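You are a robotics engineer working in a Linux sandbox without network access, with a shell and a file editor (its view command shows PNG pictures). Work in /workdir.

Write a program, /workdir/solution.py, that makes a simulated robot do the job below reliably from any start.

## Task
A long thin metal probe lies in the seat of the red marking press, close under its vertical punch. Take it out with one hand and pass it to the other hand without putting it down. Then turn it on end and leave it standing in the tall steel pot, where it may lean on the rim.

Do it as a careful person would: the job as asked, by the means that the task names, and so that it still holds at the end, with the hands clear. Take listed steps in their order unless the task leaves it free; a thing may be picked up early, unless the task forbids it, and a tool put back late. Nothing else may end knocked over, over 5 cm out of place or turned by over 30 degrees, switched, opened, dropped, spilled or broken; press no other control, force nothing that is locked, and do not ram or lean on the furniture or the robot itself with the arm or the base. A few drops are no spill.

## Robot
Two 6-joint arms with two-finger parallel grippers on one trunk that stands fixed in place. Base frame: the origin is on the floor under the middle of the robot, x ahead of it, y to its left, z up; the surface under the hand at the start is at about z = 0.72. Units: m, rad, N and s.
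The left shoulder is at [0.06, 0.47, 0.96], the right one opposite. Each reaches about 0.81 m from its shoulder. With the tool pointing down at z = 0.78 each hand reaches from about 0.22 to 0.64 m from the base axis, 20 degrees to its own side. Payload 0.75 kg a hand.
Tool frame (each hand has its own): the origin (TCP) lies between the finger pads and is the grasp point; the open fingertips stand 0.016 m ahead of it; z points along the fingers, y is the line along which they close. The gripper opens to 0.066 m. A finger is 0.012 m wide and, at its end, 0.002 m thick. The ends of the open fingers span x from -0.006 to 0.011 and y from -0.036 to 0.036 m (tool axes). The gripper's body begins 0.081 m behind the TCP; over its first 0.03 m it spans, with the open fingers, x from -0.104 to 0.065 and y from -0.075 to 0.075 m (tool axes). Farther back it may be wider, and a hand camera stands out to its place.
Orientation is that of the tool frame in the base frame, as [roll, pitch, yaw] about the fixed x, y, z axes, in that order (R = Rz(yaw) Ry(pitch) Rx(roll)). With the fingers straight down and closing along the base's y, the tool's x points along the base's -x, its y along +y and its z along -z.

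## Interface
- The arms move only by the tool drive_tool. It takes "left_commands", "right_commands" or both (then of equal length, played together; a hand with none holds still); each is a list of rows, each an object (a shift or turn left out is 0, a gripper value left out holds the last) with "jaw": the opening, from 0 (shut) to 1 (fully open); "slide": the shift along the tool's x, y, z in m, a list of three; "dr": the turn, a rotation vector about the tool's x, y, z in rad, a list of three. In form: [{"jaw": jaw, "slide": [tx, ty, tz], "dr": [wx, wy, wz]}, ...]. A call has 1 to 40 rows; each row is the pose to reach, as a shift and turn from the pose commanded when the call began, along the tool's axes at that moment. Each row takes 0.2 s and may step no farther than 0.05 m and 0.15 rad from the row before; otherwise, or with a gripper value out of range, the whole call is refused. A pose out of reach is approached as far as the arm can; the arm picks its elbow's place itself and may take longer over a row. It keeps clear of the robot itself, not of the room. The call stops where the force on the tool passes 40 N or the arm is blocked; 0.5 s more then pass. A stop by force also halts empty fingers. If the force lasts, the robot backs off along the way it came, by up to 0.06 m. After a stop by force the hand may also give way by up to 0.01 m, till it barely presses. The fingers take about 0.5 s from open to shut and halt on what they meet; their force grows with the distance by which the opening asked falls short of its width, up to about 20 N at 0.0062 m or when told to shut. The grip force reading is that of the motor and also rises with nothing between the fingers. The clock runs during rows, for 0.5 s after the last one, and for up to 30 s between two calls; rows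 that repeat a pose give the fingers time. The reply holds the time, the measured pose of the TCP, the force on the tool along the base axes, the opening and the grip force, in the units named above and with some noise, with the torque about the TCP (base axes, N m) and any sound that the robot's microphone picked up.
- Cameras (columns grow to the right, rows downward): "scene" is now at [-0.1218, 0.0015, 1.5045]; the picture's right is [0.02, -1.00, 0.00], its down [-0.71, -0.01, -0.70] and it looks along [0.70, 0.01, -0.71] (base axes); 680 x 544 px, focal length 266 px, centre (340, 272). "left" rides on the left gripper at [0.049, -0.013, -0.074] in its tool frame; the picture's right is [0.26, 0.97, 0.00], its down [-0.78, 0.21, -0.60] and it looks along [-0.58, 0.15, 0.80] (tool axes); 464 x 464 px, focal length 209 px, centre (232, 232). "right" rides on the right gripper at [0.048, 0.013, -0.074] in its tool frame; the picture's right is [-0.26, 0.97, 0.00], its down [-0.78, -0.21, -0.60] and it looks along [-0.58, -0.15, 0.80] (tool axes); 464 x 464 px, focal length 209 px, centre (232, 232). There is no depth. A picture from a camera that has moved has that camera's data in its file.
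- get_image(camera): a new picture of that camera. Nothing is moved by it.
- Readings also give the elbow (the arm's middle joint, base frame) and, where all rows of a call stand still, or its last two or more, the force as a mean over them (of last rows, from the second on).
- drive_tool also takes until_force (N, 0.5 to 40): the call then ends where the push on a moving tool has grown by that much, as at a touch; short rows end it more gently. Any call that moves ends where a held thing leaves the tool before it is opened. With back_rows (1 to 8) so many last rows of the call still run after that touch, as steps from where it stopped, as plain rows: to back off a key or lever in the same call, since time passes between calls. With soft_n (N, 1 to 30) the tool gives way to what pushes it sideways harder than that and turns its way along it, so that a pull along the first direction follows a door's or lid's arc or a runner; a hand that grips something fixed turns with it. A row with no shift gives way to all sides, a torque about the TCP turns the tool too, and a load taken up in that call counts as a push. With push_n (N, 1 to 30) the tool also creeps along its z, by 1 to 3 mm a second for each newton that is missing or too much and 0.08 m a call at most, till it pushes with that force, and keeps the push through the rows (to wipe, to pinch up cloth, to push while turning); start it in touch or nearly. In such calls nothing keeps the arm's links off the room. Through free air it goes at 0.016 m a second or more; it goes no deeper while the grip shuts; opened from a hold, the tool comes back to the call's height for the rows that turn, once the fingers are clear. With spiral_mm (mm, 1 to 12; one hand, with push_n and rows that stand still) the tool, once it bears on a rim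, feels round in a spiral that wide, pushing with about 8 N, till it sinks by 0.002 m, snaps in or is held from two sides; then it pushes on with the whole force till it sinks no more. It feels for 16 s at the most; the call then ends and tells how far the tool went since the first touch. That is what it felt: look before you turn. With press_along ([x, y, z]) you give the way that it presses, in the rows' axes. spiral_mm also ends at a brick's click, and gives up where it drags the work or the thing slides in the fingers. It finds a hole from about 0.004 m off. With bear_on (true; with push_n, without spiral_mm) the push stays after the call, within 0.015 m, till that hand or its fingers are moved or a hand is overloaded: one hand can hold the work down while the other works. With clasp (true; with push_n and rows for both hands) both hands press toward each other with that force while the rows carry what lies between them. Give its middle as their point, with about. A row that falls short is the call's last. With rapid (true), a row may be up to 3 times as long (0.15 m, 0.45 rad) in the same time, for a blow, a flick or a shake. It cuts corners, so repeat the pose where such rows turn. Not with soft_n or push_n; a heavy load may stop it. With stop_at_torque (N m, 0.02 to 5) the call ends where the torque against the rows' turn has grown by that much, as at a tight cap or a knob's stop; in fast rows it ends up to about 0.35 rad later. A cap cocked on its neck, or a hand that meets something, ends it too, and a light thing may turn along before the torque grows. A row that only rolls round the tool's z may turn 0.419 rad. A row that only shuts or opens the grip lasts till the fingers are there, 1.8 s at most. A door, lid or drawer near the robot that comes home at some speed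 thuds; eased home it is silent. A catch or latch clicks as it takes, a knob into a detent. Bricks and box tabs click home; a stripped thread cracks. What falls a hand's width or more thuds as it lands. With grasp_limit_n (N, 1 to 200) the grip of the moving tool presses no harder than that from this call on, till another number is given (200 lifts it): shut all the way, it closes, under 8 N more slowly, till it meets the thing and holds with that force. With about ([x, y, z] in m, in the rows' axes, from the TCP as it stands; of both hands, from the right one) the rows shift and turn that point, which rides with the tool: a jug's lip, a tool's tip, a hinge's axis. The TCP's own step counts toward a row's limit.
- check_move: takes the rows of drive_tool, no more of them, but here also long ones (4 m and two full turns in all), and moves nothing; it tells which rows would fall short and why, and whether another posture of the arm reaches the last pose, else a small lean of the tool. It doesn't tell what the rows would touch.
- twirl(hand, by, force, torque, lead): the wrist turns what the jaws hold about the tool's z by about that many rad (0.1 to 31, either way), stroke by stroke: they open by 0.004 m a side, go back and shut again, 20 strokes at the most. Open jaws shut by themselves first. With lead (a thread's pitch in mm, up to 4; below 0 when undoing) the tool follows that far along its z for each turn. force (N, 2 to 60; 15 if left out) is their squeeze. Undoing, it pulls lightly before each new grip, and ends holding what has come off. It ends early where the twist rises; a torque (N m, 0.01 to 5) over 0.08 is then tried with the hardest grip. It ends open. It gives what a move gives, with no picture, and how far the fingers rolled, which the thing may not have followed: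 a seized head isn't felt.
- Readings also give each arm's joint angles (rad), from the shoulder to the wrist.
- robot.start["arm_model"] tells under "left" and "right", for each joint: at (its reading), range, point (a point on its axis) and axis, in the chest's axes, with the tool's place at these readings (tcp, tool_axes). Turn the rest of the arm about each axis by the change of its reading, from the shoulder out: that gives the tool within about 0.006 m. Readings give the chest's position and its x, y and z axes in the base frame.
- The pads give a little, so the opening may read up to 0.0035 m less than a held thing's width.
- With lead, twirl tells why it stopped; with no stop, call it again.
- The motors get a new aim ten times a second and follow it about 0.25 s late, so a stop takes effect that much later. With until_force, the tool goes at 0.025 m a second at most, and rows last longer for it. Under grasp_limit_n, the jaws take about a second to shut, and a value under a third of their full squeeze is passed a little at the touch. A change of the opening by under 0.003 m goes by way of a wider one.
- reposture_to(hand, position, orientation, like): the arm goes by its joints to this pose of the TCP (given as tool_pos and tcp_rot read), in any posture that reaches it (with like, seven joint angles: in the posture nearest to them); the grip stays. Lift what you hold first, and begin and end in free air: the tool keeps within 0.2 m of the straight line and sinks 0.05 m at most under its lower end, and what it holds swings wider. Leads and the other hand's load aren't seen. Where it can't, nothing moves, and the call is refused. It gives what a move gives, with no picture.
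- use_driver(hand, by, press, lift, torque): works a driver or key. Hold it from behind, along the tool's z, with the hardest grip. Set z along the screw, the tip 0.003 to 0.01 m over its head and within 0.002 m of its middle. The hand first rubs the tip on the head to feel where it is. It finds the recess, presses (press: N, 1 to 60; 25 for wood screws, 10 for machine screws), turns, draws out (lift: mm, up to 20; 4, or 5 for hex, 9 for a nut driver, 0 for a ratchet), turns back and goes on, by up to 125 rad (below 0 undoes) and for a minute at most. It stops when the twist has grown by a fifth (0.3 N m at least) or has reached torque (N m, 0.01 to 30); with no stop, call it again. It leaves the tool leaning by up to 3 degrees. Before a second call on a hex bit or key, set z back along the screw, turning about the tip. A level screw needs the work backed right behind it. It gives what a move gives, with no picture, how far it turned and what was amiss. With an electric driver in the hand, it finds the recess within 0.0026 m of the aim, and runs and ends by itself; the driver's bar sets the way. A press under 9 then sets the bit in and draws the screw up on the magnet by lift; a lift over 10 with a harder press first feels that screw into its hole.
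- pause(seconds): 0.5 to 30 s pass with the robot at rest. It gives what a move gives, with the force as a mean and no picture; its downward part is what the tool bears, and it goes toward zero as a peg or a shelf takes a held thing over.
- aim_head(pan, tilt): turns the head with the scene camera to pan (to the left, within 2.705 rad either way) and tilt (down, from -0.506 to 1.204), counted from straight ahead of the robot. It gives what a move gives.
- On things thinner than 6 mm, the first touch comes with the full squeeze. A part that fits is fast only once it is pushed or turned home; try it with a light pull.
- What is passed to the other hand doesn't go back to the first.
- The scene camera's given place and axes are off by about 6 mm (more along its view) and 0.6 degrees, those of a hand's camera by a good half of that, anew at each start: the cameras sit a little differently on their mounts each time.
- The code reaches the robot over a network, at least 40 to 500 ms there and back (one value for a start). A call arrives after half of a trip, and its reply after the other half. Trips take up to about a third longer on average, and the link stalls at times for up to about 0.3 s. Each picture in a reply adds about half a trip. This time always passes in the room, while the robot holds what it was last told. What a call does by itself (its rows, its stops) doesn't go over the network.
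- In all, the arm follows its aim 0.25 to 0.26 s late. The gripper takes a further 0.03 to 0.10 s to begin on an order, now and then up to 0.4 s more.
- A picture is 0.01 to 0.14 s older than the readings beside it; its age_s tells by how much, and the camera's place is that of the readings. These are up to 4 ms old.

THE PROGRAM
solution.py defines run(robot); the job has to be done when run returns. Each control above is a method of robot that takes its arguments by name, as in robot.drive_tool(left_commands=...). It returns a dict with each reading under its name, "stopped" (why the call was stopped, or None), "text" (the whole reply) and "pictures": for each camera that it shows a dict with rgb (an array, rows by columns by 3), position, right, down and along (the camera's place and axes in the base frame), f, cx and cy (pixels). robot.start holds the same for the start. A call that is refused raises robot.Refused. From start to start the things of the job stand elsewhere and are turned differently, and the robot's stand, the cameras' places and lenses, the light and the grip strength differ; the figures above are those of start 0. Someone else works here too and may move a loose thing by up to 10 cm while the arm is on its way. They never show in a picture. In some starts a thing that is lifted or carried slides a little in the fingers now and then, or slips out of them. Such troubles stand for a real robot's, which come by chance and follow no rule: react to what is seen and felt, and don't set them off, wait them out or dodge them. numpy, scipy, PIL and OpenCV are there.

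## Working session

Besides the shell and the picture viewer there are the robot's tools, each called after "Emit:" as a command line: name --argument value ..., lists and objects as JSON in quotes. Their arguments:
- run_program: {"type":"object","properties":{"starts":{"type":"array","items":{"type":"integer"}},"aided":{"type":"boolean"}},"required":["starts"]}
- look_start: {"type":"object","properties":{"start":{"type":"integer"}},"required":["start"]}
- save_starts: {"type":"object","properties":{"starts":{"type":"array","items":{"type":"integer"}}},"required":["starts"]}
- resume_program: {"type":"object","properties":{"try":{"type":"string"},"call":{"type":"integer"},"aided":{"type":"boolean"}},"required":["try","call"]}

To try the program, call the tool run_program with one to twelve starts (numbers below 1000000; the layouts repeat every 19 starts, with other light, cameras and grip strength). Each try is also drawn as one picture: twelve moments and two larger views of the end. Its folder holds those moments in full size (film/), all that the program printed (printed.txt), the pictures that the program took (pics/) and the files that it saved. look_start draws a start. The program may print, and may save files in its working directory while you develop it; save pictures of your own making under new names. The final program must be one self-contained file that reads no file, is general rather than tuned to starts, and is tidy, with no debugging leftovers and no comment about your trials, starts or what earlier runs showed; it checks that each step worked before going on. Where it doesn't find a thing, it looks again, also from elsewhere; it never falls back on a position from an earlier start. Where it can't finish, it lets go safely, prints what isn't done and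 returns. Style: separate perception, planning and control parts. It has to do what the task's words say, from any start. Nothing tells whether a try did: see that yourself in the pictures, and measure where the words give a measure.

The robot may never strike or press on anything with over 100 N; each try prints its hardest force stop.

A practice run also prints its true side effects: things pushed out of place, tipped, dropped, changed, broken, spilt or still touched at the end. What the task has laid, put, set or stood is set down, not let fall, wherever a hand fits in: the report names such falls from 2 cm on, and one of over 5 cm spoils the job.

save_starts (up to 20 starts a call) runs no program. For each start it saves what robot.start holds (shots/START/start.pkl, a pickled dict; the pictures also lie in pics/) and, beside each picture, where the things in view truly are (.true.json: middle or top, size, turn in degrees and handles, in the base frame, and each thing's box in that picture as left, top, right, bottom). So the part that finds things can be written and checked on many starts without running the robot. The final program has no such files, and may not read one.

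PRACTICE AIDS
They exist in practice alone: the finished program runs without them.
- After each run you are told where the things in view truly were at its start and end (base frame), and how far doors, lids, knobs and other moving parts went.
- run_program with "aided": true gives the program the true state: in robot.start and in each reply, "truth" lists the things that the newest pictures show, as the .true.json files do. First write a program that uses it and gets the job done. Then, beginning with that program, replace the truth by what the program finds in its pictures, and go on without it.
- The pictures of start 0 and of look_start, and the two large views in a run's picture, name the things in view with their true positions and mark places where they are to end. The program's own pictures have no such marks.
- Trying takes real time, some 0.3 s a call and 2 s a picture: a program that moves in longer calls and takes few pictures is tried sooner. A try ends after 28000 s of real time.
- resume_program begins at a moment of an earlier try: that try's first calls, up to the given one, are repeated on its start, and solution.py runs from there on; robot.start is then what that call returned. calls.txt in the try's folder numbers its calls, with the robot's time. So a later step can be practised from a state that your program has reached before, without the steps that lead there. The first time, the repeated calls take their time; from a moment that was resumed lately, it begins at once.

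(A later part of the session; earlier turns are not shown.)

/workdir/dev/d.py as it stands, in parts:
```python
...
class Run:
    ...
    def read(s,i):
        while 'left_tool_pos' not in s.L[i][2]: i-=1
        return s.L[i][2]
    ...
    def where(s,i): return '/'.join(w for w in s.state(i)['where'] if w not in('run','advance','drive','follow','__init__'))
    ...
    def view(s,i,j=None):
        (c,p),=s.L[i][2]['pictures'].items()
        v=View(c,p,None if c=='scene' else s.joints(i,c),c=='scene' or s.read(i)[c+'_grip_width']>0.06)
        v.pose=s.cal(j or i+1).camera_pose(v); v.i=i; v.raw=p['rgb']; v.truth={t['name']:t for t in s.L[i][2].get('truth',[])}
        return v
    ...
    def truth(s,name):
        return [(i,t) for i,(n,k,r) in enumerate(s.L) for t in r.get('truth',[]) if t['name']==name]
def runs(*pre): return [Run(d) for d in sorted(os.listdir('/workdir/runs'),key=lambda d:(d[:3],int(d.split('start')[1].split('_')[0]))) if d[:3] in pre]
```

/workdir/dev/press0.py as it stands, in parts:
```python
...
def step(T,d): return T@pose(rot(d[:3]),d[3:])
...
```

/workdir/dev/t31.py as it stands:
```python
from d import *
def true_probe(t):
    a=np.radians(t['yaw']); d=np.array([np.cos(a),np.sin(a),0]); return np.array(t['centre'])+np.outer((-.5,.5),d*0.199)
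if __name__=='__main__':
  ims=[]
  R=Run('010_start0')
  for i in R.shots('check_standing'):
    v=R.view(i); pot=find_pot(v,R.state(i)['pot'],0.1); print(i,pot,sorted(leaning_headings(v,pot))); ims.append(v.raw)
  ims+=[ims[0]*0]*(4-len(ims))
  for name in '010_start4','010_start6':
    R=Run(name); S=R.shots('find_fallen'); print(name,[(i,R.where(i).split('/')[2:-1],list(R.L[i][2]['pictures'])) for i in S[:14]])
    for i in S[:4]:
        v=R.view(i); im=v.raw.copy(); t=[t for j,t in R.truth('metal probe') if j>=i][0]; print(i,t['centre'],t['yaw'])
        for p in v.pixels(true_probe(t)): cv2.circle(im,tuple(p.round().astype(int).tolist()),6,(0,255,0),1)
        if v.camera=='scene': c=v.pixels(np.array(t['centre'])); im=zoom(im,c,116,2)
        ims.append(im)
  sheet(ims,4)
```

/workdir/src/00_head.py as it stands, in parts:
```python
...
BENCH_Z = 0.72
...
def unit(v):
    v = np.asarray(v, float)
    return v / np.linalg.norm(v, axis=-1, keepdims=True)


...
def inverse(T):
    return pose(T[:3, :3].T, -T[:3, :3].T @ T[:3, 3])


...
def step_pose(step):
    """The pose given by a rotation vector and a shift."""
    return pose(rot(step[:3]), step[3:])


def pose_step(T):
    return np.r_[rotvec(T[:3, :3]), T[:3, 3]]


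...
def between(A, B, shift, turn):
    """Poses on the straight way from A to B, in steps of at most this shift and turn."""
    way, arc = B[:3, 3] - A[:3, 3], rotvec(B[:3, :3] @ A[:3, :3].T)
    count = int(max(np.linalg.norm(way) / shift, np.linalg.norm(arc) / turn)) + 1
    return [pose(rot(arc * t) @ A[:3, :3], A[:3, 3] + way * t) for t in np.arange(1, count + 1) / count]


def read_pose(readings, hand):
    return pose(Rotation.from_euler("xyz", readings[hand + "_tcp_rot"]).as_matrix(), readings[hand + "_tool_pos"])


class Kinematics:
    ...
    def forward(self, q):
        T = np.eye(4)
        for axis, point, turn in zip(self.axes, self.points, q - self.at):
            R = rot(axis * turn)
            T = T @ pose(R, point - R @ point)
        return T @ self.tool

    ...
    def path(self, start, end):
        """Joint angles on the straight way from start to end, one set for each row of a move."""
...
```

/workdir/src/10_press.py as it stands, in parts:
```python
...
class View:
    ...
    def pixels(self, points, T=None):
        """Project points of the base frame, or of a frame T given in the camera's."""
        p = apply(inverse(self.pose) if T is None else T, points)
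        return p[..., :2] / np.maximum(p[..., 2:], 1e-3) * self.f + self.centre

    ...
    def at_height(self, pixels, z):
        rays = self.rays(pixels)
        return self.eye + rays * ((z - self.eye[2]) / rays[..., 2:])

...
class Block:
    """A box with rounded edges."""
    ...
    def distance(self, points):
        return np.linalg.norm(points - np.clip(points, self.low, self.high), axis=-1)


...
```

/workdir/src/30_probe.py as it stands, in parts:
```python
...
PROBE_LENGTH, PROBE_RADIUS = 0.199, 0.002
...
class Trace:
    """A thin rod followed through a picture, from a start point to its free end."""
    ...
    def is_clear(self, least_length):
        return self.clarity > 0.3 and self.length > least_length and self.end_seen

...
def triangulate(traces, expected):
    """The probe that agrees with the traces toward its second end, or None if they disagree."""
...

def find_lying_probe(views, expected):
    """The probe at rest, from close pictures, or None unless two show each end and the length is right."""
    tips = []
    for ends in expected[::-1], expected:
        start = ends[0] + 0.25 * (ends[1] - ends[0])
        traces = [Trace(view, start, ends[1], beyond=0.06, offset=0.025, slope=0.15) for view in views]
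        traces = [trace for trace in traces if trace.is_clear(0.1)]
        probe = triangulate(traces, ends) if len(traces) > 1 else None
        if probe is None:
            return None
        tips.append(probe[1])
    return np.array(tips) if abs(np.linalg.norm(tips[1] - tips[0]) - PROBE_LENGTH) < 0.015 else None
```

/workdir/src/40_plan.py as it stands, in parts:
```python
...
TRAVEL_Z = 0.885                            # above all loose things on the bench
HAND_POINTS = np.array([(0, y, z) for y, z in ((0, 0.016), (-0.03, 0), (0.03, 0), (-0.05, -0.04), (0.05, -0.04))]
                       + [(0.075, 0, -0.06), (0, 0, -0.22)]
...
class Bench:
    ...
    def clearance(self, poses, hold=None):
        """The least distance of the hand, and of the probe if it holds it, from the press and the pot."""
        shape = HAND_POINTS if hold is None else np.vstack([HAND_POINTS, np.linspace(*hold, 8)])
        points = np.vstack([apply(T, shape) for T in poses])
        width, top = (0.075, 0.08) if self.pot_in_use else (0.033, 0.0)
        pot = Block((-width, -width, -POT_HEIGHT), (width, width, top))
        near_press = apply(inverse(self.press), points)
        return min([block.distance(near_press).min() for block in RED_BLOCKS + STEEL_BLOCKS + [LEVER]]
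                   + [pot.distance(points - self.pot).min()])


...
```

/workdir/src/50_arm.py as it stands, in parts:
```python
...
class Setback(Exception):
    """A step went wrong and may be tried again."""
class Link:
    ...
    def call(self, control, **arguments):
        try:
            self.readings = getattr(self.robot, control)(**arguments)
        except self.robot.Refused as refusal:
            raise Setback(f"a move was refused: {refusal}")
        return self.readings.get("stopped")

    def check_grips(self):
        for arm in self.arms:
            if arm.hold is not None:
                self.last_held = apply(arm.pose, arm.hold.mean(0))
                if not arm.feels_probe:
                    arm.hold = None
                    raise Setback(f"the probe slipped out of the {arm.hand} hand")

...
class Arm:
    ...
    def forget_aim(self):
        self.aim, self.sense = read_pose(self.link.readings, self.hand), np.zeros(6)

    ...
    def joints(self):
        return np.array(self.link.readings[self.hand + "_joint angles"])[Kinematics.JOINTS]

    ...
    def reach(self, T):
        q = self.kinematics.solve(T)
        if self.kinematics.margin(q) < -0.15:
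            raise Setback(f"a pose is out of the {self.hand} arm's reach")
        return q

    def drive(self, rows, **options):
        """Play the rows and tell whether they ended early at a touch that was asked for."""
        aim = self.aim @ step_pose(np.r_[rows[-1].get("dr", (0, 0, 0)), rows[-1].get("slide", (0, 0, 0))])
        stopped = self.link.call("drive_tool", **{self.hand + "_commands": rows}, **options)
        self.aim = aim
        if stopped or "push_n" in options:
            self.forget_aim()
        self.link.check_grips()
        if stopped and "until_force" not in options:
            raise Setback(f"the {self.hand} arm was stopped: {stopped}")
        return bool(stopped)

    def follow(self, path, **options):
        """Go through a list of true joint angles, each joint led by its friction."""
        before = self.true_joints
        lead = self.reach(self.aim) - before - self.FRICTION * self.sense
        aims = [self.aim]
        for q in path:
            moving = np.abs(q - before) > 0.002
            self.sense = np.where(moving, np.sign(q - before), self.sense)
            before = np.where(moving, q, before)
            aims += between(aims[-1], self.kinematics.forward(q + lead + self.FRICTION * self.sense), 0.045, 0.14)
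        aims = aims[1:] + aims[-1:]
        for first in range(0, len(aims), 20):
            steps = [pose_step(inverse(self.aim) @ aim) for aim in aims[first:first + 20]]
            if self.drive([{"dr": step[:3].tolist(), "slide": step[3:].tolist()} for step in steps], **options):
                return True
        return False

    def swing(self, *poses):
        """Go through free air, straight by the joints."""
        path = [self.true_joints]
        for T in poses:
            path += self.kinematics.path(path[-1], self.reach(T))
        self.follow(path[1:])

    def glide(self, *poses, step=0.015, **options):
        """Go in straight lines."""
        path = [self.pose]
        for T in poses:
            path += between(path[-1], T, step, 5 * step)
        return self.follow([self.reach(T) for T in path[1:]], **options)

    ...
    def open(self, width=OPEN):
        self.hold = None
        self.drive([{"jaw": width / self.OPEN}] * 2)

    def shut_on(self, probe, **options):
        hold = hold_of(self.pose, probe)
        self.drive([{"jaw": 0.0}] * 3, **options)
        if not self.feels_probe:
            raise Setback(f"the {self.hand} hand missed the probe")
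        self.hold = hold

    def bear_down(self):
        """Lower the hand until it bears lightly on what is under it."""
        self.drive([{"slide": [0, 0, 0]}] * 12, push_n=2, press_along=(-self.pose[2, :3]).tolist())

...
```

```bash
cd /workdir/dev && cat > t38.py <<'EOF'
from t31 import *
for R in runs(*sys.argv[1:]):
  for h in 'left','right':
    aim=read_pose(R.L[0][2],h); worst=np.zeros(2); shown=0
    for i,(nm,kw,r) in enumerate(R.L):
        if h+'_commands' in kw:
            row=kw[h+'_commands'][-1]; aim=aim@step_pose(np.r_[row.get('dr',(0,0,0)),row.get('slide',(0,0,0))])
            if r.get('stopped') or 'push_n' in kw: aim=read_pose(r,h)
            e=pose_step(inverse(aim)@read_pose(r,h)); e=np.array([np.linalg.norm(e[:3]),np.linalg.norm(e[3:])]); worst=np.maximum(worst,e)
            extra=[l for l in r['text'].split('\n') if not any(l.startswith(p) for p in ('time','left_','right_','chest','head'))]
            if (e[0]>0.12 or e[1]>0.035 or extra) and shown<3: shown+=1; print('  ',R.name,h,i,R.where(i),e,extra,R.joints(i,h), read_pose(r,h)[:3,3])
    print(R.name,h,worst)
EOF
python t38.py 011 009 | cut -c1-420
```

```text
   009_start12 left 1 survey/swing [0.019 0.002] ["left joints allow a turn about the tool's z of: [2.967, -2.967]"] [-0.035 -0.379  1.984  0.017  1.543 -0.023] [0.303 0.475 1.05 ]
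   009_start12 left 2 survey/swing [0.024 0.003] ["left joints allow a turn about the tool's z of: [2.967, -2.967]"] [-0.375 -0.372  1.986  0.023  1.539 -0.028] [0.288 0.555 1.048]
   009_start12 left 6 survey/calibrate/travel/swing [0.022 0.006] ["left joints allow a turn about the tool's z of: [2.793, -3.142]"] [ 0.745  0.161  1.477 -0.358  1.264 -0.213] [0.439 0.21  1.045]
009_start12 left [0.039 0.013]
   009_start12 right 3 survey/swing [0.012 0.002] ["right joints allow a turn about the tool's z of: [2.967, -2.967]"] [-0.353 -0.37   1.981  0.016  1.545 -0.007] [ 0.29  -0.551  1.049]
   009_start12 right 15 survey/calibrate/travel/swing [0.011 0.005] ["right joints allow a turn about the tool's z of: [2.793, -3.142]"] [ 0.63  -0.073  2.018  0.016  1.295  0.122] [ 0.298 -0.293  0.955]
   009_start12 right 17 survey/calibrate/travel/swing [0.022 0.004] ["right joints allow a turn about the tool's z of: [3.142, -2.793]"] [ 0.168 -0.115  2.065  0.241  0.984 -0.126] [ 0.395 -0.373  0.963]
009_start12 right [0.039 0.019]
   009_start13 left 1 survey/swing [0.017 0.003] ["left joints allow a turn about the tool's z of: [2.967, -2.967]"] [-0.264 -0.37   1.986  0.016  1.548 -0.026] [0.295 0.53  1.048]
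   009_start13 left 2 survey/swing [0.02  0.003] ["left joints allow a turn about the tool's z of: [2.967, -2.967]"] [-0.377 -0.372  1.986  0.017  1.548 -0.028] [0.286 0.556 1.048]
   009_start13 left 6 survey/calibrate/travel/swing [0.013 0.005] ["left joints allow a turn about the tool's z of: [2.793, -3.142]"] [ 0.73   0.206  1.424 -0.387  1.253 -0.234] [0.459 0.21  1.044]
009_start13 left [0.028 0.009]
   009_start13 right 3 survey/swing [0.007 0.003] ["right joints allow a turn about the tool's z of: [2.967, -2.967]"] [-0.342 -0.354  1.969 -0.002  1.545  0.01 ] [ 0.294 -0.553  1.049]
   009_start13 right 15 survey/calibrate/travel/swing [0.028 0.007] ["right joints allow a turn about the tool's z of: [2.967, -2.967]"] [0.628 0.342 1.484 0.01  1.429 0.026] [ 0.402 -0.219  0.949]
   009_start13 right 17 survey/calibrate/travel/swing [0.041 0.016] ["right joints allow a turn about the tool's z of: [3.142, -2.967]"] [ 0.291  0.291  1.564  0.211  1.052 -0.101] [ 0.508 -0.298  0.955]
009_start13 right [0.057 0.032]
   009_start20 left 1 survey/swing [0.02  0.004] ["left joints allow a turn about the tool's z of: [2.967, -2.967]"] [-0.255 -0.365  1.984  0.017  1.538 -0.019] [0.298 0.528 1.047]
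   009_start20 left 2 survey/swing [0.022 0.004] ["left joints allow a turn about the tool's z of: [2.967, -2.967]"] [-0.368 -0.365  1.986  0.019  1.543 -0.021] [0.289 0.555 1.047]
   009_start20 left 6 survey/calibrate/travel/swing [0.016 0.007] ["left joints allow a turn about the tool's z of: [2.793, -3.142]"] [ 0.735  0.145  1.491 -0.375  1.239 -0.199] [0.444 0.216 1.049]
009_start20 left [0.028 0.01 ]
   009_start20 right 3 survey/swing [0.011 0.003] ["right joints allow a turn about the tool's z of: [2.967, -2.967]"] [-0.344 -0.358  1.974 -0.009  1.543  0.009] [ 0.292 -0.555  1.048]
   009_start20 right 15 survey/calibrate/travel/swing [0.022 0.005] ["right joints allow a turn about the tool's z of: [2.967, -2.967]"] [0.454 0.005 1.936 0.017 1.307 0.049] [ 0.346 -0.327  0.952]
   009_start20 right 17 survey/calibrate/travel/swing [0.019 0.005] ["right joints allow a turn about the tool's z of: [3.142, -2.793]"] [ 0.073  0.021  1.913  0.269  0.972 -0.124] [ 0.451 -0.397  0.964]
009_start20 right [0.055 0.027]
   009_start21 left 1 survey/swing [0.029 0.006] ["left joints allow a turn about the tool's z of: [2.967, -2.967]"] [-0.253 -0.354  1.983  0.023  1.543 -0.016] [0.299 0.527 1.045]
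   009_start21 left 2 survey/swing [0.029 0.005] ["left joints allow a turn about the tool's z of: [2.967, -2.967]"] [-0.368 -0.353  1.983  0.021  1.543 -0.019] [0.291 0.554 1.045]
   009_start21 left 7 survey/calibrate/travel/swing [0.014 0.008] ["left joints allow a turn about the tool's z of: [2.793, -3.316]"] [ 0.752  0.206  1.401 -0.398  1.262 -0.258] [0.456 0.2   1.053]
009_start21 left [0.032 0.015]
   009_start21 right 3 survey/swing [0.018 0.003] ["right joints allow a turn about the tool's z of: [2.967, -2.967]"] [-0.36  -0.367  1.988  0.016  1.545 -0.016] [ 0.288 -0.553  1.047]
   009_start21 right 4 survey/swing [0.017 0.003] ["right joints allow a turn about the tool's z of: [2.967, -2.967]"] [-0.367 -0.368  1.988  0.016  1.545 -0.019] [ 0.288 -0.554  1.047]
   009_start21 right 15 survey/calibrate/travel/swing [0.008 0.003] ["right joints allow a turn about the tool's z of: [2.967, -2.967]"] [0.665 0.389 1.388 0.017 1.463 0.044] [ 0.407 -0.194  0.955]
009_start21 right [0.045 0.025]
   009_start22 left 1 survey/swing [0.025 0.005] ["left joints allow a turn about the tool's z of: [2.967, -2.967]"] [-0.037 -0.353  1.979  0.017  1.545 -0.014] [0.306 0.476 1.046]
   009_start22 left 2 survey/swing [0.033 0.006] ["left joints allow a turn about the tool's z of: [2.967, -2.967]"] [-0.37  -0.349  1.981  0.023  1.545 -0.023] [0.291 0.555 1.044]
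   009_start22 left 6 survey/calibrate/travel/swing [0.018 0.006] ["left joints allow a turn about the tool's z of: [2.793, -3.316]"] [ 0.73   0.192  1.421 -0.38   1.267 -0.246] [0.456 0.211 1.051]
009_start22 left [0.055 0.029]
   009_start22 right 3 survey/swing [0.008 0.002] ["right joints allow a turn about the tool's z of: [2.967, -2.967]"] [-0.344 -0.363  1.977 -0.007  1.545  0.009] [ 0.291 -0.554  1.049]
   009_start22 right 15 survey/calibrate/travel/swing [0.025 0.006] ["right joints allow a turn about the tool's z of: [2.967, -2.967]"] [0.663 0.503 1.016 0.009 1.728 0.024] [ 0.434 -0.176  1.011]
   009_start22 right 16 survey/calibrate/travel/swing [0.024 0.004] ["right joints allow a turn about the tool's z of: [2.967, -2.967]"] [0.665 0.86  0.592 0.014 1.805 0.04 ] [ 0.485 -0.134  0.948]
009_start22 right [0.049 0.026]
   009_start23 left 1 survey/swing [0.022 0.001] ["left joints allow a turn about the tool's z of: [2.967, -2.967]"] [ 0.044 -0.367  1.977  0.019  1.546 -0.023] [0.305 0.456 1.05 ]
   009_start23 left 2 survey/swing [0.029 0.002] ["left joints allow a turn about the tool's z of: [2.967, -2.967]"] [-0.377 -0.365  1.981  0.024  1.545 -0.031] [0.289 0.555 1.048]
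   009_start23 left 6 survey/calibrate/travel/swing [0.013 0.003] ["left joints allow a turn about the tool's z of: [2.793, -3.142]"] [ 0.754  0.129  1.513 -0.377  1.229 -0.175] [0.436 0.211 1.049]
009_start23 left [0.034 0.01 ]
   009_start23 right 3 survey/swing [0.019 0.006] ["right joints allow a turn about the tool's z of: [2.967, -2.967]"] [-0.347 -0.356  1.979  0.007  1.541 -0.007] [ 0.292 -0.552  1.046]
   009_start23 right 15 survey/calibrate/travel/swing [0.02  0.007] ["right joints allow a turn about the tool's z of: [2.967, -3.142]"] [ 0.407 -0.208  2.131  0.026  1.306  0.075] [ 0.297 -0.362  0.963]
   009_start23 right 17 survey/calibrate/travel/swing [0.01  0.004] ["right joints allow a turn about the tool's z of: [3.142, -2.793]"] [-0.028 -0.154  2.126  0.375  0.908 -0.14 ] [ 0.407 -0.422  0.966]
009_start23 right [0.049 0.022]
   009_start24 left 1 survey/swing [0.023 0.001] ["left joints allow a turn about the tool's z of: [2.967, -2.967]"] [-0.262 -0.374  1.983  0.016  1.541 -0.03 ] [0.297 0.53  1.05 ]
   009_start24 left 2 survey/swing [0.022 0.001] ["left joints allow a turn about the tool's z of: [2.967, -2.967]"] [-0.37  -0.372  1.983  0.016  1.541 -0.026] [0.289 0.556 1.05 ]
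   009_start24 left 7 survey/calibrate/travel/swing [0.013 0.005] ["left joints allow a turn about the tool's z of: [2.793, -3.142]"] [ 0.742  0.147  1.501 -0.379  1.223 -0.19 ] [0.444 0.213 1.046]
009_start24 left [0.033 0.011]
   009_start24 right 3 survey/swing [0.022 0.006] ["right joints allow a turn about the tool's z of: [2.967, -2.967]"] [-0.251 -0.353  1.976  0.014  1.55  -0.017] [ 0.299 -0.529  1.047]
   009_start24 right 4 survey/swing [0.022 0.006] ["right joints allow a turn about the tool's z of: [2.967, -2.967]"] [-0.36  -0.351  1.976  0.014  1.55  -0.016] [ 0.291 -0.554  1.046]
   009_start24 right 16 survey/calibrate/travel/swing [0.012 0.004] ["right joints allow a turn about the tool's z of: [2.967, -2.967]"] [ 0.464 -0.04   1.96   0.03   1.302  0.051] [ 0.338 -0.325  0.961]
009_start24 right [0.05  0.025]
   009_start25 left 1 survey/swing [0.02  0.004] ["left joints allow a turn about the tool's z of: [2.967, -2.967]"] [-0.36  -0.363  1.983  0.017  1.541 -0.017] [0.291 0.553 1.047]
   009_start25 left 2 survey/swing [0.019 0.003] ["left joints allow a turn about the tool's z of: [2.967, -2.967]"] [-0.365 -0.363  1.983  0.017  1.541 -0.017] [0.29  0.554 1.047]
   009_start25 left 6 survey/calibrate/travel/swing [0.012 0.005] ["left joints allow a turn about the tool's z of: [2.793, -3.316]"] [ 0.735  0.204  1.421 -0.377  1.269 -0.251] [0.455 0.208 1.045]
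009_start25 left [0.05  0.027]
   009_start25 right 3 survey/swing [0.008 0.003] ["right joints allow a turn about the tool's z of: [2.967, -2.967]"] [-0.346 -0.358  1.972 -0.003  1.545  0.007] [ 0.292 -0.554  1.049]
   009_start25 right 15 survey/calibrate/travel/swing [0.023 0.005] ["right joints allow a turn about the tool's z of: [2.967, -2.967]"] [0.661 0.555 0.965 0.009 1.73  0.035] [ 0.443 -0.169  1.001]
   009_start25 right 16 survey/calibrate/travel/swing [0.022 0.007] ["right joints allow a turn about the tool's z of: [2.967, -2.967]"] [0.656 0.852 0.625 0.016 1.784 0.044] [ 0.486 -0.138  0.943]
009_start25 right [0.05  0.023]
   009_start26 left 1 survey/swing [0.021 0.004] ["left joints allow a turn about the tool's z of: [2.967, -2.967]"] [-0.038 -0.368  1.991  0.019  1.538 -0.021] [0.303 0.475 1.046]
   009_start26 left 2 survey/swing [0.021 0.002] ["left joints allow a turn about the tool's z of: [2.967, -2.967]"] [-0.365 -0.37   1.986  0.019  1.543 -0.017] [0.289 0.553 1.048]
   009_start26 left 6 survey/calibrate/travel/swing [0.019 0.006] ["left joints allow a turn about the tool's z of: [2.793, -3.142]"] [ 0.754  0.143  1.504 -0.368  1.23  -0.201] [0.438 0.209 1.046]
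009_start26 left [0.033 0.009]
   009_start26 right 3 survey/swing [0.016 0.001] ["right joints allow a turn about the tool's z of: [2.967, -2.967]"] [-0.363 -0.367  1.977  0.021  1.546 -0.017] [ 0.29  -0.553  1.05 ]
   009_start26 right 15 survey/calibrate/travel/swing [0.02  0.006] ["right joints allow a turn about the tool's z of: [2.967, -3.142]"] [ 0.522 -0.106  2.047  0.016  1.293  0.098] [ 0.309 -0.324  0.958]
   009_start26 right 17 survey/calibrate/travel/swing [0.01  0.005] ["right joints allow a turn about the tool's z of: [3.142, -2.793]"] [ 0.105 -0.093  2.047  0.257  0.951 -0.134] [ 0.412 -0.392  0.962]
009_start26 right [0.049 0.02 ]
   009_start27 left 1 survey/swing [0.02  0.003] ["left joints allow a turn about the tool's z of: [2.967, -2.967]"] [-0.031 -0.379  1.986  0.017  1.543 -0.016] [0.303 0.474 1.05 ]
   009_start27 left 2 survey/swing [0.023 0.002] ["left joints allow a turn about the tool's z of: [2.967, -2.967]"] [-0.365 -0.374  1.986  0.021  1.545 -0.023] [0.288 0.553 1.049]
   009_start27 left 6 survey/calibrate/travel/swing [0.019 0.004] ["left joints allow a turn about the tool's z of: [2.793, -3.316]"] [ 0.756  0.23   1.41  -0.403  1.234 -0.241] [0.46  0.195 1.04 ]
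009_start27 left [0.041 0.015]
   009_start27 right 3 survey/swing [0.009 0.002] ["right joints allow a turn about the tool's z of: [2.967, -2.967]"] [-0.342 -0.363  1.977 -0.005  1.548  0.016] [ 0.29  -0.553  1.049]
   009_start27 right 15 survey/calibrate/travel/swing [0.025 0.006] ["right joints allow a turn about the tool's z of: [2.967, -2.967]"] [0.637 0.356 1.464 0.014 1.426 0.026] [ 0.404 -0.212  0.948]
   009_start27 right 17 survey/calibrate/travel/swing [0.04  0.016] ["right joints allow a turn about the tool's z of: [2.967, -2.967]"] [ 0.281  0.278  1.567  0.297  1.037 -0.056] [ 0.509 -0.288  0.965]
009_start27 right [0.056 0.032]
   011_start0 left 1 survey/swing [0.024 0.005] ["left joints allow a turn about the tool's z of: [2.967, -2.967]"] [-0.257 -0.353  1.976  0.016  1.541 -0.023] [0.3   0.529 1.046]
   011_start0 left 2 survey/swing [0.024 0.006] ["left joints allow a turn about the tool's z of: [2.967, -2.967]"] [-0.361 -0.349  1.976  0.019  1.541 -0.019] [0.293 0.554 1.046]
   011_start0 left 6 survey/calibrate/travel/swing [0.009 0.005] ["left joints allow a turn about the tool's z of: [2.618, -3.316]"] [ 0.756  0.239  1.368 -0.38   1.309 -0.284] [0.454 0.197 1.046]
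011_start0 left [0.047 0.03 ]
   011_start0 right 3 survey/swing [0.012 0.001] ["right joints allow a turn about the tool's z of: [2.967, -2.967]"] [-0.36  -0.374  1.979  0.016  1.55  -0.012] [ 0.289 -0.552  1.051]
   011_start0 right 15 survey/calibrate/travel/swing [0.007 0.004] ["right joints allow a turn about the tool's z of: [2.967, -3.142]"] [0.792 0.333 1.482 0.012 1.417 0.075] [ 0.359 -0.164  0.953]
   011_start0 right 17 survey/calibrate/travel/swing [0.026 0.01 ] ["right joints allow a turn about the tool's z of: [3.142, -2.967]"] [ 0.405  0.211  1.667  0.211  1.018 -0.094] [ 0.466 -0.257  0.96 ]
011_start0 right [0.049 0.027]
   011_start4 left 1 survey/swing [0.022 0.002] ["left joints allow a turn about the tool's z of: [2.967, -2.967]"] [-0.037 -0.363  1.981  0.019  1.543 -0.021] [0.305 0.475 1.048]
   011_start4 left 2 survey/swing [0.023 0.003] ["left joints allow a turn about the tool's z of: [2.967, -2.967]"] [-0.368 -0.363  1.983  0.021  1.543 -0.024] [0.29  0.554 1.047]
   011_start4 left 6 survey/calibrate/travel/swing [0.013 0.006] ["left joints allow a turn about the tool's z of: [2.793, -3.142]"] [ 0.752  0.117  1.527 -0.374  1.23  -0.178] [0.433 0.214 1.049]
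011_start4 left [0.039 0.014]
   011_start4 right 3 survey/swing [0.02  0.004] ["right joints allow a turn about the tool's z of: [2.967, -2.967]"] [-0.363 -0.351  1.976  0.014  1.545 -0.017] [ 0.292 -0.555  1.046]
   011_start4 right 15 survey/calibrate/travel/swing [0.016 0.004] ["right joints allow a turn about the tool's z of: [2.967, -3.142]"] [ 0.415 -0.232  2.169  0.023  1.293  0.091] [ 0.288 -0.365  0.959]
   011_start4 right 17 survey/calibrate/travel/swing [0.011 0.004] ["right joints allow a turn about the tool's z of: [3.142, -2.793]"] [-0.035 -0.162  2.119  0.372  0.927 -0.138] [ 0.406 -0.424  0.97 ]
011_start4 right [0.046 0.023]
   011_start5 left 1 survey/swing [0.019 0.002] ["left joints allow a turn about the tool's z of: [2.967, -2.967]"] [-0.257 -0.372  1.984  0.016  1.552 -0.021] [0.295 0.528 1.049]
   011_start5 left 2 survey/swing [0.018 0.002] ["left joints allow a turn about the tool's z of: [2.967, -2.967]"] [-0.367 -0.372  1.983  0.016  1.552 -0.023] [0.287 0.554 1.049]
   011_start5 left 7 survey/calibrate/travel/swing [0.013 0.006] ["left joints allow a turn about the tool's z of: [2.793, -3.142]"] [ 0.737  0.148  1.494 -0.377  1.227 -0.197] [0.445 0.214 1.047]
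011_start5 left [3.108 1.108]
   011_start5 right 3 survey/swing [0.022 0.004] ["right joints allow a turn about the tool's z of: [2.967, -2.967]"] [-0.262 -0.353  1.972  0.012  1.557 -0.021] [ 0.297 -0.531  1.048]
   011_start5 right 4 survey/swing [0.024 0.004] ["right joints allow a turn about the tool's z of: [2.967, -2.967]"] [-0.365 -0.351  1.972  0.016  1.557 -0.019] [ 0.29  -0.554  1.048]
   011_start5 right 16 survey/calibrate/travel/swing [0.009 0.004] ["right joints allow a turn about the tool's z of: [2.967, -2.967]"] [ 0.475 -0.03   1.948  0.024  1.3    0.063] [ 0.34  -0.321  0.96 ]
011_start5 right [0.056 0.026]
   011_start6 left 1 survey/swing [0.018 0.003] ["left joints allow a turn about the tool's z of: [2.967, -2.967]"] [-0.038 -0.361  1.981  0.016  1.541 -0.023] [0.306 0.477 1.047]
   011_start6 left 2 survey/swing [0.023 0.003] ["left joints allow a turn about the tool's z of: [2.967, -2.967]"] [-0.372 -0.363  1.983  0.021  1.543 -0.026] [0.29  0.555 1.048]
   011_start6 left 6 survey/calibrate/travel/swing [0.013 0.005] ["left joints allow a turn about the tool's z of: [2.793, -3.316]"] [ 0.763  0.227  1.398 -0.398  1.251 -0.253] [0.457 0.193 1.045]
011_start6 left [0.046 0.027]
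   011_start6 right 3 survey/swing [0.011 0.002] ["right joints allow a turn about the tool's z of: [2.967, -2.967]"] [-0.346 -0.361  1.974 -0.007  1.545  0.009] [ 0.291 -0.554  1.05 ]
   011_start6 right 15 survey/calibrate/travel/swing [0.022 0.005] ["right joints allow a turn about the tool's z of: [2.967, -2.967]"] [0.66  0.506 0.969 0.007 1.765 0.033] [ 0.436 -0.177  1.023]
   011_start6 right 16 survey/calibrate/travel/swing [0.022 0.006] ["right joints allow a turn about the tool's z of: [2.967, -2.967]"] [0.656 0.96  0.419 0.016 1.878 0.04 ] [ 0.495 -0.131  0.942]
011_start6 right [0.055 0.029]
   011_start8 left 1 survey/swing [0.022 0.002] ["left joints allow a turn about the tool's z of: [2.967, -2.967]"] [-0.258 -0.372  1.984  0.019  1.55  -0.023] [0.295 0.528 1.049]
   011_start8 left 2 survey/swing [0.022 0.002] ["left joints allow a turn about the tool's z of: [2.967, -2.967]"] [-0.367 -0.372  1.984  0.019  1.55  -0.024] [0.287 0.553 1.049]
   011_start8 left 6 survey/calibrate/travel/swing [0.015 0.004] ["left joints allow a turn about the tool's z of: [2.793, -3.316]"] [ 0.763  0.234  1.4   -0.4    1.241 -0.248] [0.458 0.191 1.042]
011_start8 left [0.038 0.017]
   011_start8 right 3 survey/swing [0.006 0.003] ["right joints allow a turn about the tool's z of: [2.967, -2.967]"] [-0.349 -0.363  1.976  0.002  1.546  0.007] [ 0.291 -0.553  1.049]
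   011_start8 right 15 survey/calibrate/travel/swing [0.027 0.007] ["right joints allow a turn about the tool's z of: [2.967, -2.967]"] [0.646 0.346 1.485 0.007 1.426 0.03 ] [ 0.398 -0.213  0.947]
   011_start8 right 17 survey/calibrate/travel/swing [0.038 0.017] ["right joints allow a turn about the tool's z of: [2.967, -2.967]"] [ 0.279  0.262  1.59   0.304  1.011 -0.054] [ 0.508 -0.289  0.967]
011_start8 right [0.056 0.033]
   011_start11 left 1 survey/swing [0.019 0.002] ["left joints allow a turn about the tool's z of: [2.967, -2.967]"] [-0.035 -0.37   1.981  0.017  1.543 -0.019] [0.304 0.475 1.05 ]
   011_start11 left 2 survey/swing [0.019 0.003] ["left joints allow a turn about the tool's z of: [2.967, -2.967]"] [-0.365 -0.367  1.984  0.017  1.543 -0.017] [0.289 0.554 1.048]
   011_start11 left 6 survey/calibrate/travel/swing [0.012 0.006] ["left joints allow a turn about the tool's z of: [2.793, -3.142]"] [ 0.717  0.162  1.484 -0.391  1.215 -0.209] [0.456 0.219 1.046]
011_start11 left [0.041 0.019]
   011_start11 right 3 survey/swing [0.016 0.003] ["right joints allow a turn about the tool's z of: [2.967, -2.967]"] [-0.368 -0.363  1.981  0.019  1.548 -0.019] [ 0.289 -0.554  1.048]
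   011_start11 right 15 survey/calibrate/travel/swing [0.001 0.003] ["right joints allow a turn about the tool's z of: [2.967, -2.967]"] [0.504 0.218 1.637 0.01  1.381 0.031] [ 0.403 -0.279  0.957]
   011_start11 right 17 survey/calibrate/travel/swing [0.027 0.013] ["right joints allow a turn about the tool's z of: [3.142, -2.967]"] [ 0.154  0.208  1.658  0.258  1.023 -0.065] [ 0.507 -0.357  0.966]
011_start11 right [0.043 0.029]
```

```bash
cd /workdir/dev && sed -i "s/('time','left_','right_','chest','head')/('time','left_','right_','chest','head','left joints allow','right joints allow')/; s/^    print(R.name,h,worst)//" t38.py && python t38.py 011 010 009 008 | cut -c1-330 | head -30
```

```text
   008_start13 left 48 step_back/open [0.023 0.005] ['stops so far: 1, the hardest at 40 N'] [-0.358 -0.377  1.981 -0.017  1.538  0.045] [0.288 0.559 1.051]
   008_start13 left 64 step_back/open [0.022 0.005] ['stops so far: 2, the hardest at 40 N'] [-0.358 -0.377  1.983 -0.017  1.534  0.045] [0.288 0.559 1.05 ]
   008_start13 left 80 step_back/open [0.022 0.005] ['stops so far: 2, the hardest at 40 N'] [-0.358 -0.377  1.983 -0.017  1.534  0.045] [0.288 0.559 1.051]
   008_start13 right 47 take_out/shut_on [0. 0.] ['stops so far: 1, the hardest at 40 N', 'stopped in row 1 (right hand): the force on the tool passed its limit at 40 N (the readings are from after the stop); the commanded pose is now the measured one'] [0.072 1.08  1.072 1.073 0.785 0.569] [ 0.674 -0.301  0.75 ]
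   008_start13 right 49 step_back/open [0.004 0.003] ['stops so far: 1, the hardest at 40 N'] [0.068 1.079 1.066 1.063 0.789 0.581] [ 0.675 -0.304  0.752]
   008_start13 right 50 step_back/glide [0.018 0.013] ['stops so far: 1, the hardest at 40 N'] [-0.014  0.833  1.312  1.045  0.864  0.536] [ 0.643 -0.347  0.821]
   010_start1 right 38 hand_over/offer/travel/swing [0.04  0.013] ['heard: thud'] [-0.045  0.368  1.635  0.728  1.244  1.185] [ 0.5   -0.364  0.938]
   010_start3 right 35 take_out/glide [0.038 0.019] ['heard: thud'] [0.361 0.506 1.838 1.325 0.38  1.459] [ 0.533 -0.214  0.842]
   010_start4 left 51 put_in_pot/bring_over_pot/glide [0.018 0.005] ['heard: thud, thud'] [ 0.279 -0.162  2.007  0.707  1.361 -1.66 ] [0.312 0.266 1.031]
   010_start6 right 37 hand_over/offer/travel/swing [0.023 0.009] ['heard: thud'] [0.511 0.485 1.398 0.813 0.84  1.494] [ 0.507 -0.095  0.968]
   010_start13 left 46 put_in_pot/bring_over_pot/travel/swing [0.024 0.011] ['heard: thud'] [0.497 0.44  1.728 1.47  1.1   1.096] [0.411 0.079 0.971]
   011_start0 left 48 put_in_pot/bring_over_pot/travel/swing [0.029 0.013] ['heard: thud'] [ 0.41   0.272  1.602  1.152  1.147 -0.222] [0.434 0.126 1.048]
   011_start4 left 50 put_in_pot/bring_over_pot/glide [0.019 0.005] ['heard: thud, thud'] [ 0.274 -0.164  2.009  0.707  1.36  -1.667] [0.313 0.267 1.03 ]
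   011_start5 left 50 put_in_pot/bring_over_pot/glide [0.016 0.005] ['heard: thud'] [ 1.054  0.054  1.777 -0.735  1.335  1.827] [0.357 0.209 1.028]
   011_start5 left 122 pick_up/find_fallen/looks_at/travel/swing [0.603 0.031] ["left hand out of reach, approached as far as the arm can: row 10 (row 10: the arm would meet the robot's body; short by 0.002 m and 0.052 rad)"] [ 0.037 -0.778  2.62   0.014  1.477  0.065] [0.145 0.464 0.938]
   011_start5 left 124 pick_up/find_fallen/looks_at/travel/swing [0.915 0.07 ] ["left hand out of reach, approached as far as the arm can: row 1 (row 1: the arm would meet the robot's body; short by 0.011 m and 0.087 rad)"] [ 0.037 -0.777  2.621  0.014  1.478  0.065] [0.145 0.464 0.938]
   011_start6 right 36 hand_over/offer/travel/swing [0.022 0.008] ['heard: thud'] [0.51  0.494 1.388 0.808 0.846 1.494] [ 0.509 -0.096  0.965]
   011_start8 left 50 put_in_pot/bring_over_pot/glide [0.013 0.005] ['heard: thud, thud'] [ 0.14   0.079  1.73   0.677  1.293 -1.703] [0.432 0.296 1.026]
```

```bash
cd /workdir && python - <<'EOF'
p='src/50_arm.py'; s=open(p).read()
a=s.index('    def drive(self'); b=s.index('    def swing(')
s=s[:a]+'''    def drive(self, rows, **options):
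        """Play the rows, and check that they went through and that no hand has lost the probe."""
        last = step_pose(np.r_[rows[-1].get("dr", (0, 0, 0)), rows[-1].get("slide", (0, 0, 0))])
        reply = self.link.call("drive_tool", **{self.hand + "_commands": rows}, **options)
        self.aim = self.aim @ last
        lag = pose_step(inverse(self.aim) @ read_pose(reply, self.hand))
        short = "out of reach" in reply["text"] or np.linalg.norm(lag[:3]) > 0.2 or np.linalg.norm(lag[3:]) > 0.09
        if reply["stopped"] or short or "push_n" in options:
            self.forget_aim()
        self.link.check_grips()
        if reply["stopped"] or short:
            raise Setback(f"the {self.hand} arm was stopped: {reply['stopped'] or 'it fell short'}")

    def follow(self, path):
        """Go through a list of true joint angles, each joint led by its friction."""
        before = self.true_joints
        lead = self.reach(self.aim) - before - self.FRICTION * self.sense
        aims = [self.aim]
        for q in path:
            moving = np.abs(q - before) > 0.002
            self.sense = np.where(moving, np.sign(q - before), self.sense)
            before = np.where(moving, q, before)
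            aims += between(aims[-1], self.kinematics.forward(q + lead + self.FRICTION * self.sense), 0.045, 0.14)
        aims = aims[1:] + aims[-1:]
        for first in range(0, len(aims), 20):
            steps = [pose_step(inverse(self.aim) @ aim) for aim in aims[first:first + 20]]
            self.drive([{"dr": step[:3].tolist(), "slide": step[3:].tolist()} for step in steps])

'''+s[b:]
s=s.replace("def glide(self, *poses, step=0.015, **options):","def glide(self, *poses, step=0.015):")
s=s.replace("        return self.follow([self.reach(T) for T in path[1:]], **options)","        self.follow([self.reach(T) for T in path[1:]])")
s=s.replace("def shut_on(self, probe, **options):","def shut_on(self, probe):").replace('''self.drive([{"jaw": 0.0}] * 3, **options)''','''self.drive([{"jaw": 0.0}] * 3)''')
s=s.replace('''        return self.readings.get("stopped")
''','''        return self.readings
''')
s=s.replace("* 12, push_n=2,","* 25, push_n=4,")
open(p,'w').write(s)

p='src/40_plan.py'; s=open(p).read()
s=s.replace('''HAND_POINTS = ''','''CHEST = Block((-0.3, -0.6, 0.0), (0.14, 0.6, 0.94))
HAND_POINTS = ''')
s=s.replace('''from the press and the pot."""
        shape''','''from press, pot and chest."""
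        shape''')
s=s.replace("+ [pot.distance(points - self.pot).min()])","+ [pot.distance(points - self.pot).min(), CHEST.distance(points).min()])")
open(p,'w').write(s)

p='src/30_probe.py'; s=open(p).read()
a=s.index('def find_lying_probe')
s=s[:a]+'''def find_lying_probe(views, expected):
    """The probe at rest, or None: two close pictures must agree on an end, and on the length if they show both."""
    found = []
    for ends in expected[::-1], expected:
        start = ends[0] + 0.25 * (ends[1] - ends[0])
        traces = [Trace(view, start, ends[1], beyond=0.06, offset=0.025, slope=0.15) for view in views]
        traces = [trace for trace in traces if trace.is_clear(0.1)]
        probe = triangulate(traces, ends) if len(traces) > 1 else None
        if probe is not None and abs(probe[:, 2].min() - BENCH_Z) < 0.025:
            found.append(probe)
    if len(found) < 2:
        return found[0] if found and len(views) > 2 else None
    tips = np.array([probe[1] for probe in found])
    return tips if abs(np.linalg.norm(tips[1] - tips[0]) - PROBE_LENGTH) < 0.015 else None


'''
open(p,'w').write(s)
EOF
cd dev && cat > t39.py <<'EOF'
from t31 import *
for name,groups in ('011_start5',[(69,71,73),(75,77,79),(83,85,87),(89,91,93)]),('010_start6',[(59,61),(55,57,63),(73,76,79)]):
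    R=Run(name); t=[t for j,t in R.truth('metal probe') if j>=groups[0][0]][0]; tp=true_probe(t); print(tp.ravel())
    for g in groups:
        for sh in 0,0.03,-0.03:
            p=find_lying_probe([R.view(i) for i in g],tp+sh*unit(tp[1]-tp[0])+(0.004,0.004,0)); print(g,sh,None if p is None else p.ravel())
EOF
python t39.py; cat t16.py
```

```text
[0.182 0.114 0.722 0.354 0.214 0.722]
(69, 71, 73) 0 None
(69, 71, 73) 0.03 None
(69, 71, 73) -0.03 None
(75, 77, 79) 0 [0.182 0.113 0.718 0.354 0.212 0.713]
(75, 77, 79) 0.03 [0.182 0.114 0.718 0.355 0.212 0.712]
(75, 77, 79) -0.03 [0.182 0.116 0.723 0.355 0.213 0.709]
(83, 85, 87) 0 [0.175 0.117 0.728 0.349 0.211 0.713]
(83, 85, 87) 0.03 [0.175 0.117 0.729 0.349 0.211 0.714]
(83, 85, 87) -0.03 [0.342 0.227 0.745 0.18  0.114 0.717]
(89, 91, 93) 0 None
(89, 91, 93) 0.03 None
(89, 91, 93) -0.03 None
[ 0.507  0.091  0.722  0.511 -0.107  0.722]
(59, 61) 0 None
(59, 61) 0.03 None
(59, 61) -0.03 None
(55, 57, 63) 0 [ 0.519 -0.109  0.719  0.517  0.09   0.722]
(55, 57, 63) 0.03 [ 0.519 -0.11   0.719  0.517  0.089  0.722]
(55, 57, 63) -0.03 [ 0.519 -0.11   0.719  0.517  0.089  0.722]
(73, 76, 79) 0 None
(73, 76, 79) 0.03 None
(73, 76, 79) -0.03 None
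from d import *
# offline check of the plans on all layouts
for k in range(19):
    st=pickle.load(open(f'/workdir/shots/{k}/start.pkl','rb')); tr={t['name']:t for t in json.load(open(f'/workdir/shots/{k}/pics/000_scene.true.json'))['things']}
    for c in ('left','right'): tr.update({t['name']:t for t in json.load(open(f'/workdir/shots/{k}/pics/000_{c}.true.json'))['things']})
    K={h:Kinematics(st,h) for h in('left','right')}; M={h:inverse(read_pose(st,h))@View(h,st['pictures'][h]).pose for h in K}
    W=press_pose(*tr['metal probe']['centre'],np.radians(tr['metal probe']['yaw']+90)); pot=np.array(tr['steel pot']['centre'])+UP*0.055
    C=Calibration(K,M); C.set_press(W); B=Bench(C); B.pot=pot
    out=[]; cur={}
    def go(h,T,hold=None):
        r=plan_route(K[h],cur[h],T,hold,B); qs=[K[h].solve(x) for x in [cur[h]]+r]; P=[K[h].forward(q) for a,b in zip(qs,qs[1:]) for q in K[h].path(a,b)]
        sh=HAND_POINTS if hold is None else np.vstack([HAND_POINTS,hold])
        out.append(f'{h[0]}{len(r)}/{B.clearance(P,hold)*100:.0f}/{min(apply(x,sh)[:,2].min() for x in P)*100:.0f}'); cur[h]=T
    for h in K: cur[h]=rest_pose(K[h])
    for T in press_viewpoints('right',K['right'],M['right'],W): go('right',T)
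    pr=apply(W,[[0,-.0995,0],[0,.0995,0]]); g=plan_take_out(K['right'],pr); T=pinch_pose(pr,*g); go('right',backed(T,.1,.08)); hold=hold_of(T,pr)
    cur['right']=shifted(T,-0.14*W[:3,0]-0.015*W[:3,1]+0.157*UP); out.append('|')
    O=plan_offer(K,hold,B); go('right',O,hold); D=plan_lay_down(K['right'],hold,B); out.append(f'lay{apply(D,hold).mean(0)[2]:.3f}/{K["right"].ease([D]):.2f}')
    pr=apply(O,hold)[::-1]; cur['left']=pinch_pose(pr,.035,.3,-.3); hold=hold_of(cur['left'],pr); D=plan_lay_down(K['left'],hold,B); out.append(f'lay{apply(D,hold).mean(0)[2]:.3f}/{K["left"].ease([D]):.2f}')
    I=plan_insertion(K['left'],hold,pot); cur['left']=I.away; B.pot_in_use=True; out.append('|')
    for sw in (-.9,0,.9,.45,-.45):
        T=pointing_pose(K['left'],pot+UP*.02,.21,sw,(0.8,0.6,0.4),B)
        if T is None: out.append('None')
        else: go('left',T)
    go('left',rest_pose(K['left']))
    print(k,*out)
```

```bash
cd /workdir/dev && cat > t39.py <<'EOF'
from t31 import *
R=Run('011_start5'); t=[t for j,t in R.truth('metal probe') if j>=69][0]; tp=true_probe(t); print(tp.ravel())
for g in (69,71,73),(83,85,87):
  for ends in tp,tp[::-1]:
    T=[]
    for i in g:
        v=R.view(i); tr=Trace(v,ends[0]+0.25*(ends[1]-ends[0]),ends[1],beyond=0.06,offset=0.025,slope=0.15); T.append(tr)
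        print(i,v.eye,round(tr.clarity,2),round(tr.length,3),tr.end_seen,v.at_height(v.pixels(tr.ends),0.722)[:,:2].ravel())
    print(triangulate(T,ends),triangulate(T[:2],ends))
EOF
python t39.py; python t16.py
```

```text
[0.182 0.114 0.722 0.354 0.214 0.722]
69 [0.265 0.302 1.011] 0.49 0.142 True [0.223 0.144 0.344 0.216]
71 [0.138 0.209 1.002] 0.46 0.139 True [0.226 0.137 0.344 0.209]
73 [0.178 0.287 1.004] 0.51 0.143 True [0.223 0.142 0.346 0.214]
None None
69 [0.265 0.302 1.011] 0.55 0.147 True [0.308 0.195 0.183 0.119]
71 [0.138 0.209 1.002] 0.5 0.13 True [0.312 0.188 0.2   0.122]
73 [0.178 0.287 1.004] 0.56 0.149 True [0.309 0.192 0.181 0.116]
None None
83 [0.259 0.3   1.009] 0.5 0.144 True [0.223 0.144 0.346 0.217]
85 [0.124 0.209 1.003] 0.45 0.139 True [0.224 0.14  0.344 0.21 ]
87 [0.169 0.286 1.002] 0.48 0.141 True [0.224 0.142 0.345 0.212]
None [[0.178 0.112 0.714]
 [0.35  0.212 0.712]]
83 [0.259 0.3   1.009] 0.55 0.147 True [0.308 0.195 0.182 0.119]
85 [0.124 0.209 1.003] 0.48 0.122 True [0.312 0.188 0.207 0.126]
87 [0.169 0.286 1.002] 0.52 0.152 True [0.309 0.192 0.179 0.115]
None None
0 r1/9/95 r1/6/94 r1/4/93 r1/3/89 | r1/7/90 lay0.734/0.38 lay0.767/0.29 | l1/7/98 l1/7/97 l1/8/97 l1/9/98 l1/6/93 l1/11/99
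1 r1/13/95 r1/7/94 r1/4/93 r3/3/90 | r1/4/91 lay0.734/0.26 lay0.767/0.17 | l2/5/96 l1/5/97 l1/5/97 l1/5/98 l1/4/92 l1/8/99
2 r1/11/95 r1/6/94 r1/4/93 r1/4/88 | r1/9/89 lay0.734/0.34 lay0.767/0.27 | l1/7/98 l1/7/96 l1/5/96 l1/5/98 l1/5/93 l1/10/99
3 r3/10/95 r2/6/95 r1/5/93 r1/6/89 | r1/4/91 lay0.734/0.12 lay0.767/0.31 | l1/5/96 l1/6/97 l1/7/97 l1/9/98 l1/6/95 l1/10/99
4 r1/12/95 r1/7/94 r1/5/93 r3/3/89 | r3/2/92 lay0.734/0.50 lay0.767/0.19 | l1/7/98 l1/5/96 l1/5/96 l1/5/98 l1/4/92 l1/10/99
5 r1/13/95 r1/7/94 r1/4/93 r3/3/90 | r1/4/91 lay0.734/0.25 lay0.767/0.30 | l2/5/96 l1/6/97 l1/5/97 l1/5/98 l1/5/92 l1/9/99
6 r3/10/95 r2/6/95 r1/5/93 r1/6/89 | r1/4/91 lay0.734/0.13 lay0.767/0.31 | l1/5/96 l1/6/97 l1/7/97 l1/9/98 l1/6/95 l1/10/99
7 r1/12/95 r1/7/94 r1/4/93 r3/3/90 | r1/4/91 lay0.734/0.46 lay0.767/0.20 | l1/7/98 l1/4/97 l1/4/97 l1/5/98 l2/4/95 l1/9/99
8 r1/11/95 r1/6/94 r1/4/93 r1/4/88 | r1/9/89 lay0.734/0.36 lay0.767/0.28 | l1/7/98 l1/6/96 l1/7/96 l1/9/98 l1/6/93 l1/9/99
9 r1/13/95 r1/7/94 r1/4/93 r1/3/88 | r1/9/89 lay0.734/0.28 lay0.767/0.32 | l1/7/98 l1/7/96 l1/5/96 l1/5/98 l1/5/92 l1/10/99
10 r1/9/95 r1/6/94 r1/4/93 r1/3/89 | r1/7/90 lay0.734/0.35 lay0.767/0.24 | l2/5/96 l1/6/96 l1/7/96 l1/9/98 l1/7/93 l1/9/99
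11 r1/13/95 r1/7/94 r1/4/93 r1/3/88 | r1/7/89 lay0.734/0.26 lay0.767/0.28 | l1/7/98 l1/7/97 l1/6/97 l1/6/98 l1/6/93 l1/10/99
12 r1/11/95 r1/6/94 r1/4/93 r2/5/90 | r1/4/91 lay0.734/0.45 lay0.767/0.18 | l1/7/98 l1/8/97 l1/5/97 l1/5/98 l1/5/93 l1/11/99
13 r1/11/95 r1/6/94 r1/4/93 r1/4/88 | r1/9/89 lay0.734/0.36 lay0.767/0.30 | l1/7/98 l1/6/96 l1/6/96 l1/5/98 l1/5/93 l1/10/99
14 r1/11/95 r1/6/94 r1/4/93 r1/4/88 | r1/10/89 lay0.734/0.33 lay0.767/0.26 | l1/7/98 l1/7/97 l1/5/97 l1/5/98 l1/5/93 l1/11/99
15 r1/9/95 r1/6/94 r1/4/93 r1/3/89 | r1/8/90 lay0.734/0.35 lay0.767/0.21 | l1/7/98 l1/5/96 l1/5/96 l1/5/98 l1/4/92 l1/10/99
16 r1/13/95 r1/7/94 r1/4/93 r1/3/88 | r1/7/89 lay0.734/0.26 lay0.767/0.29 | l1/7/98 l1/7/97 l1/6/97 l1/6/98 l1/6/93 l1/10/99
17 r1/11/95 r1/6/94 r1/4/93 r1/4/85 | r1/10/88 lay0.734/0.42 lay0.767/0.30 | l1/7/98 l1/7/96 l1/5/96 l1/5/98 l1/5/93 l1/10/99
18 r1/9/95 r1/6/94 r1/4/93 r1/3/89 | r1/8/90 lay0.734/0.34 lay0.767/0.21 | l2/5/96 l1/6/96 l1/5/96 l1/5/98 l1/5/92 l1/10/99
```

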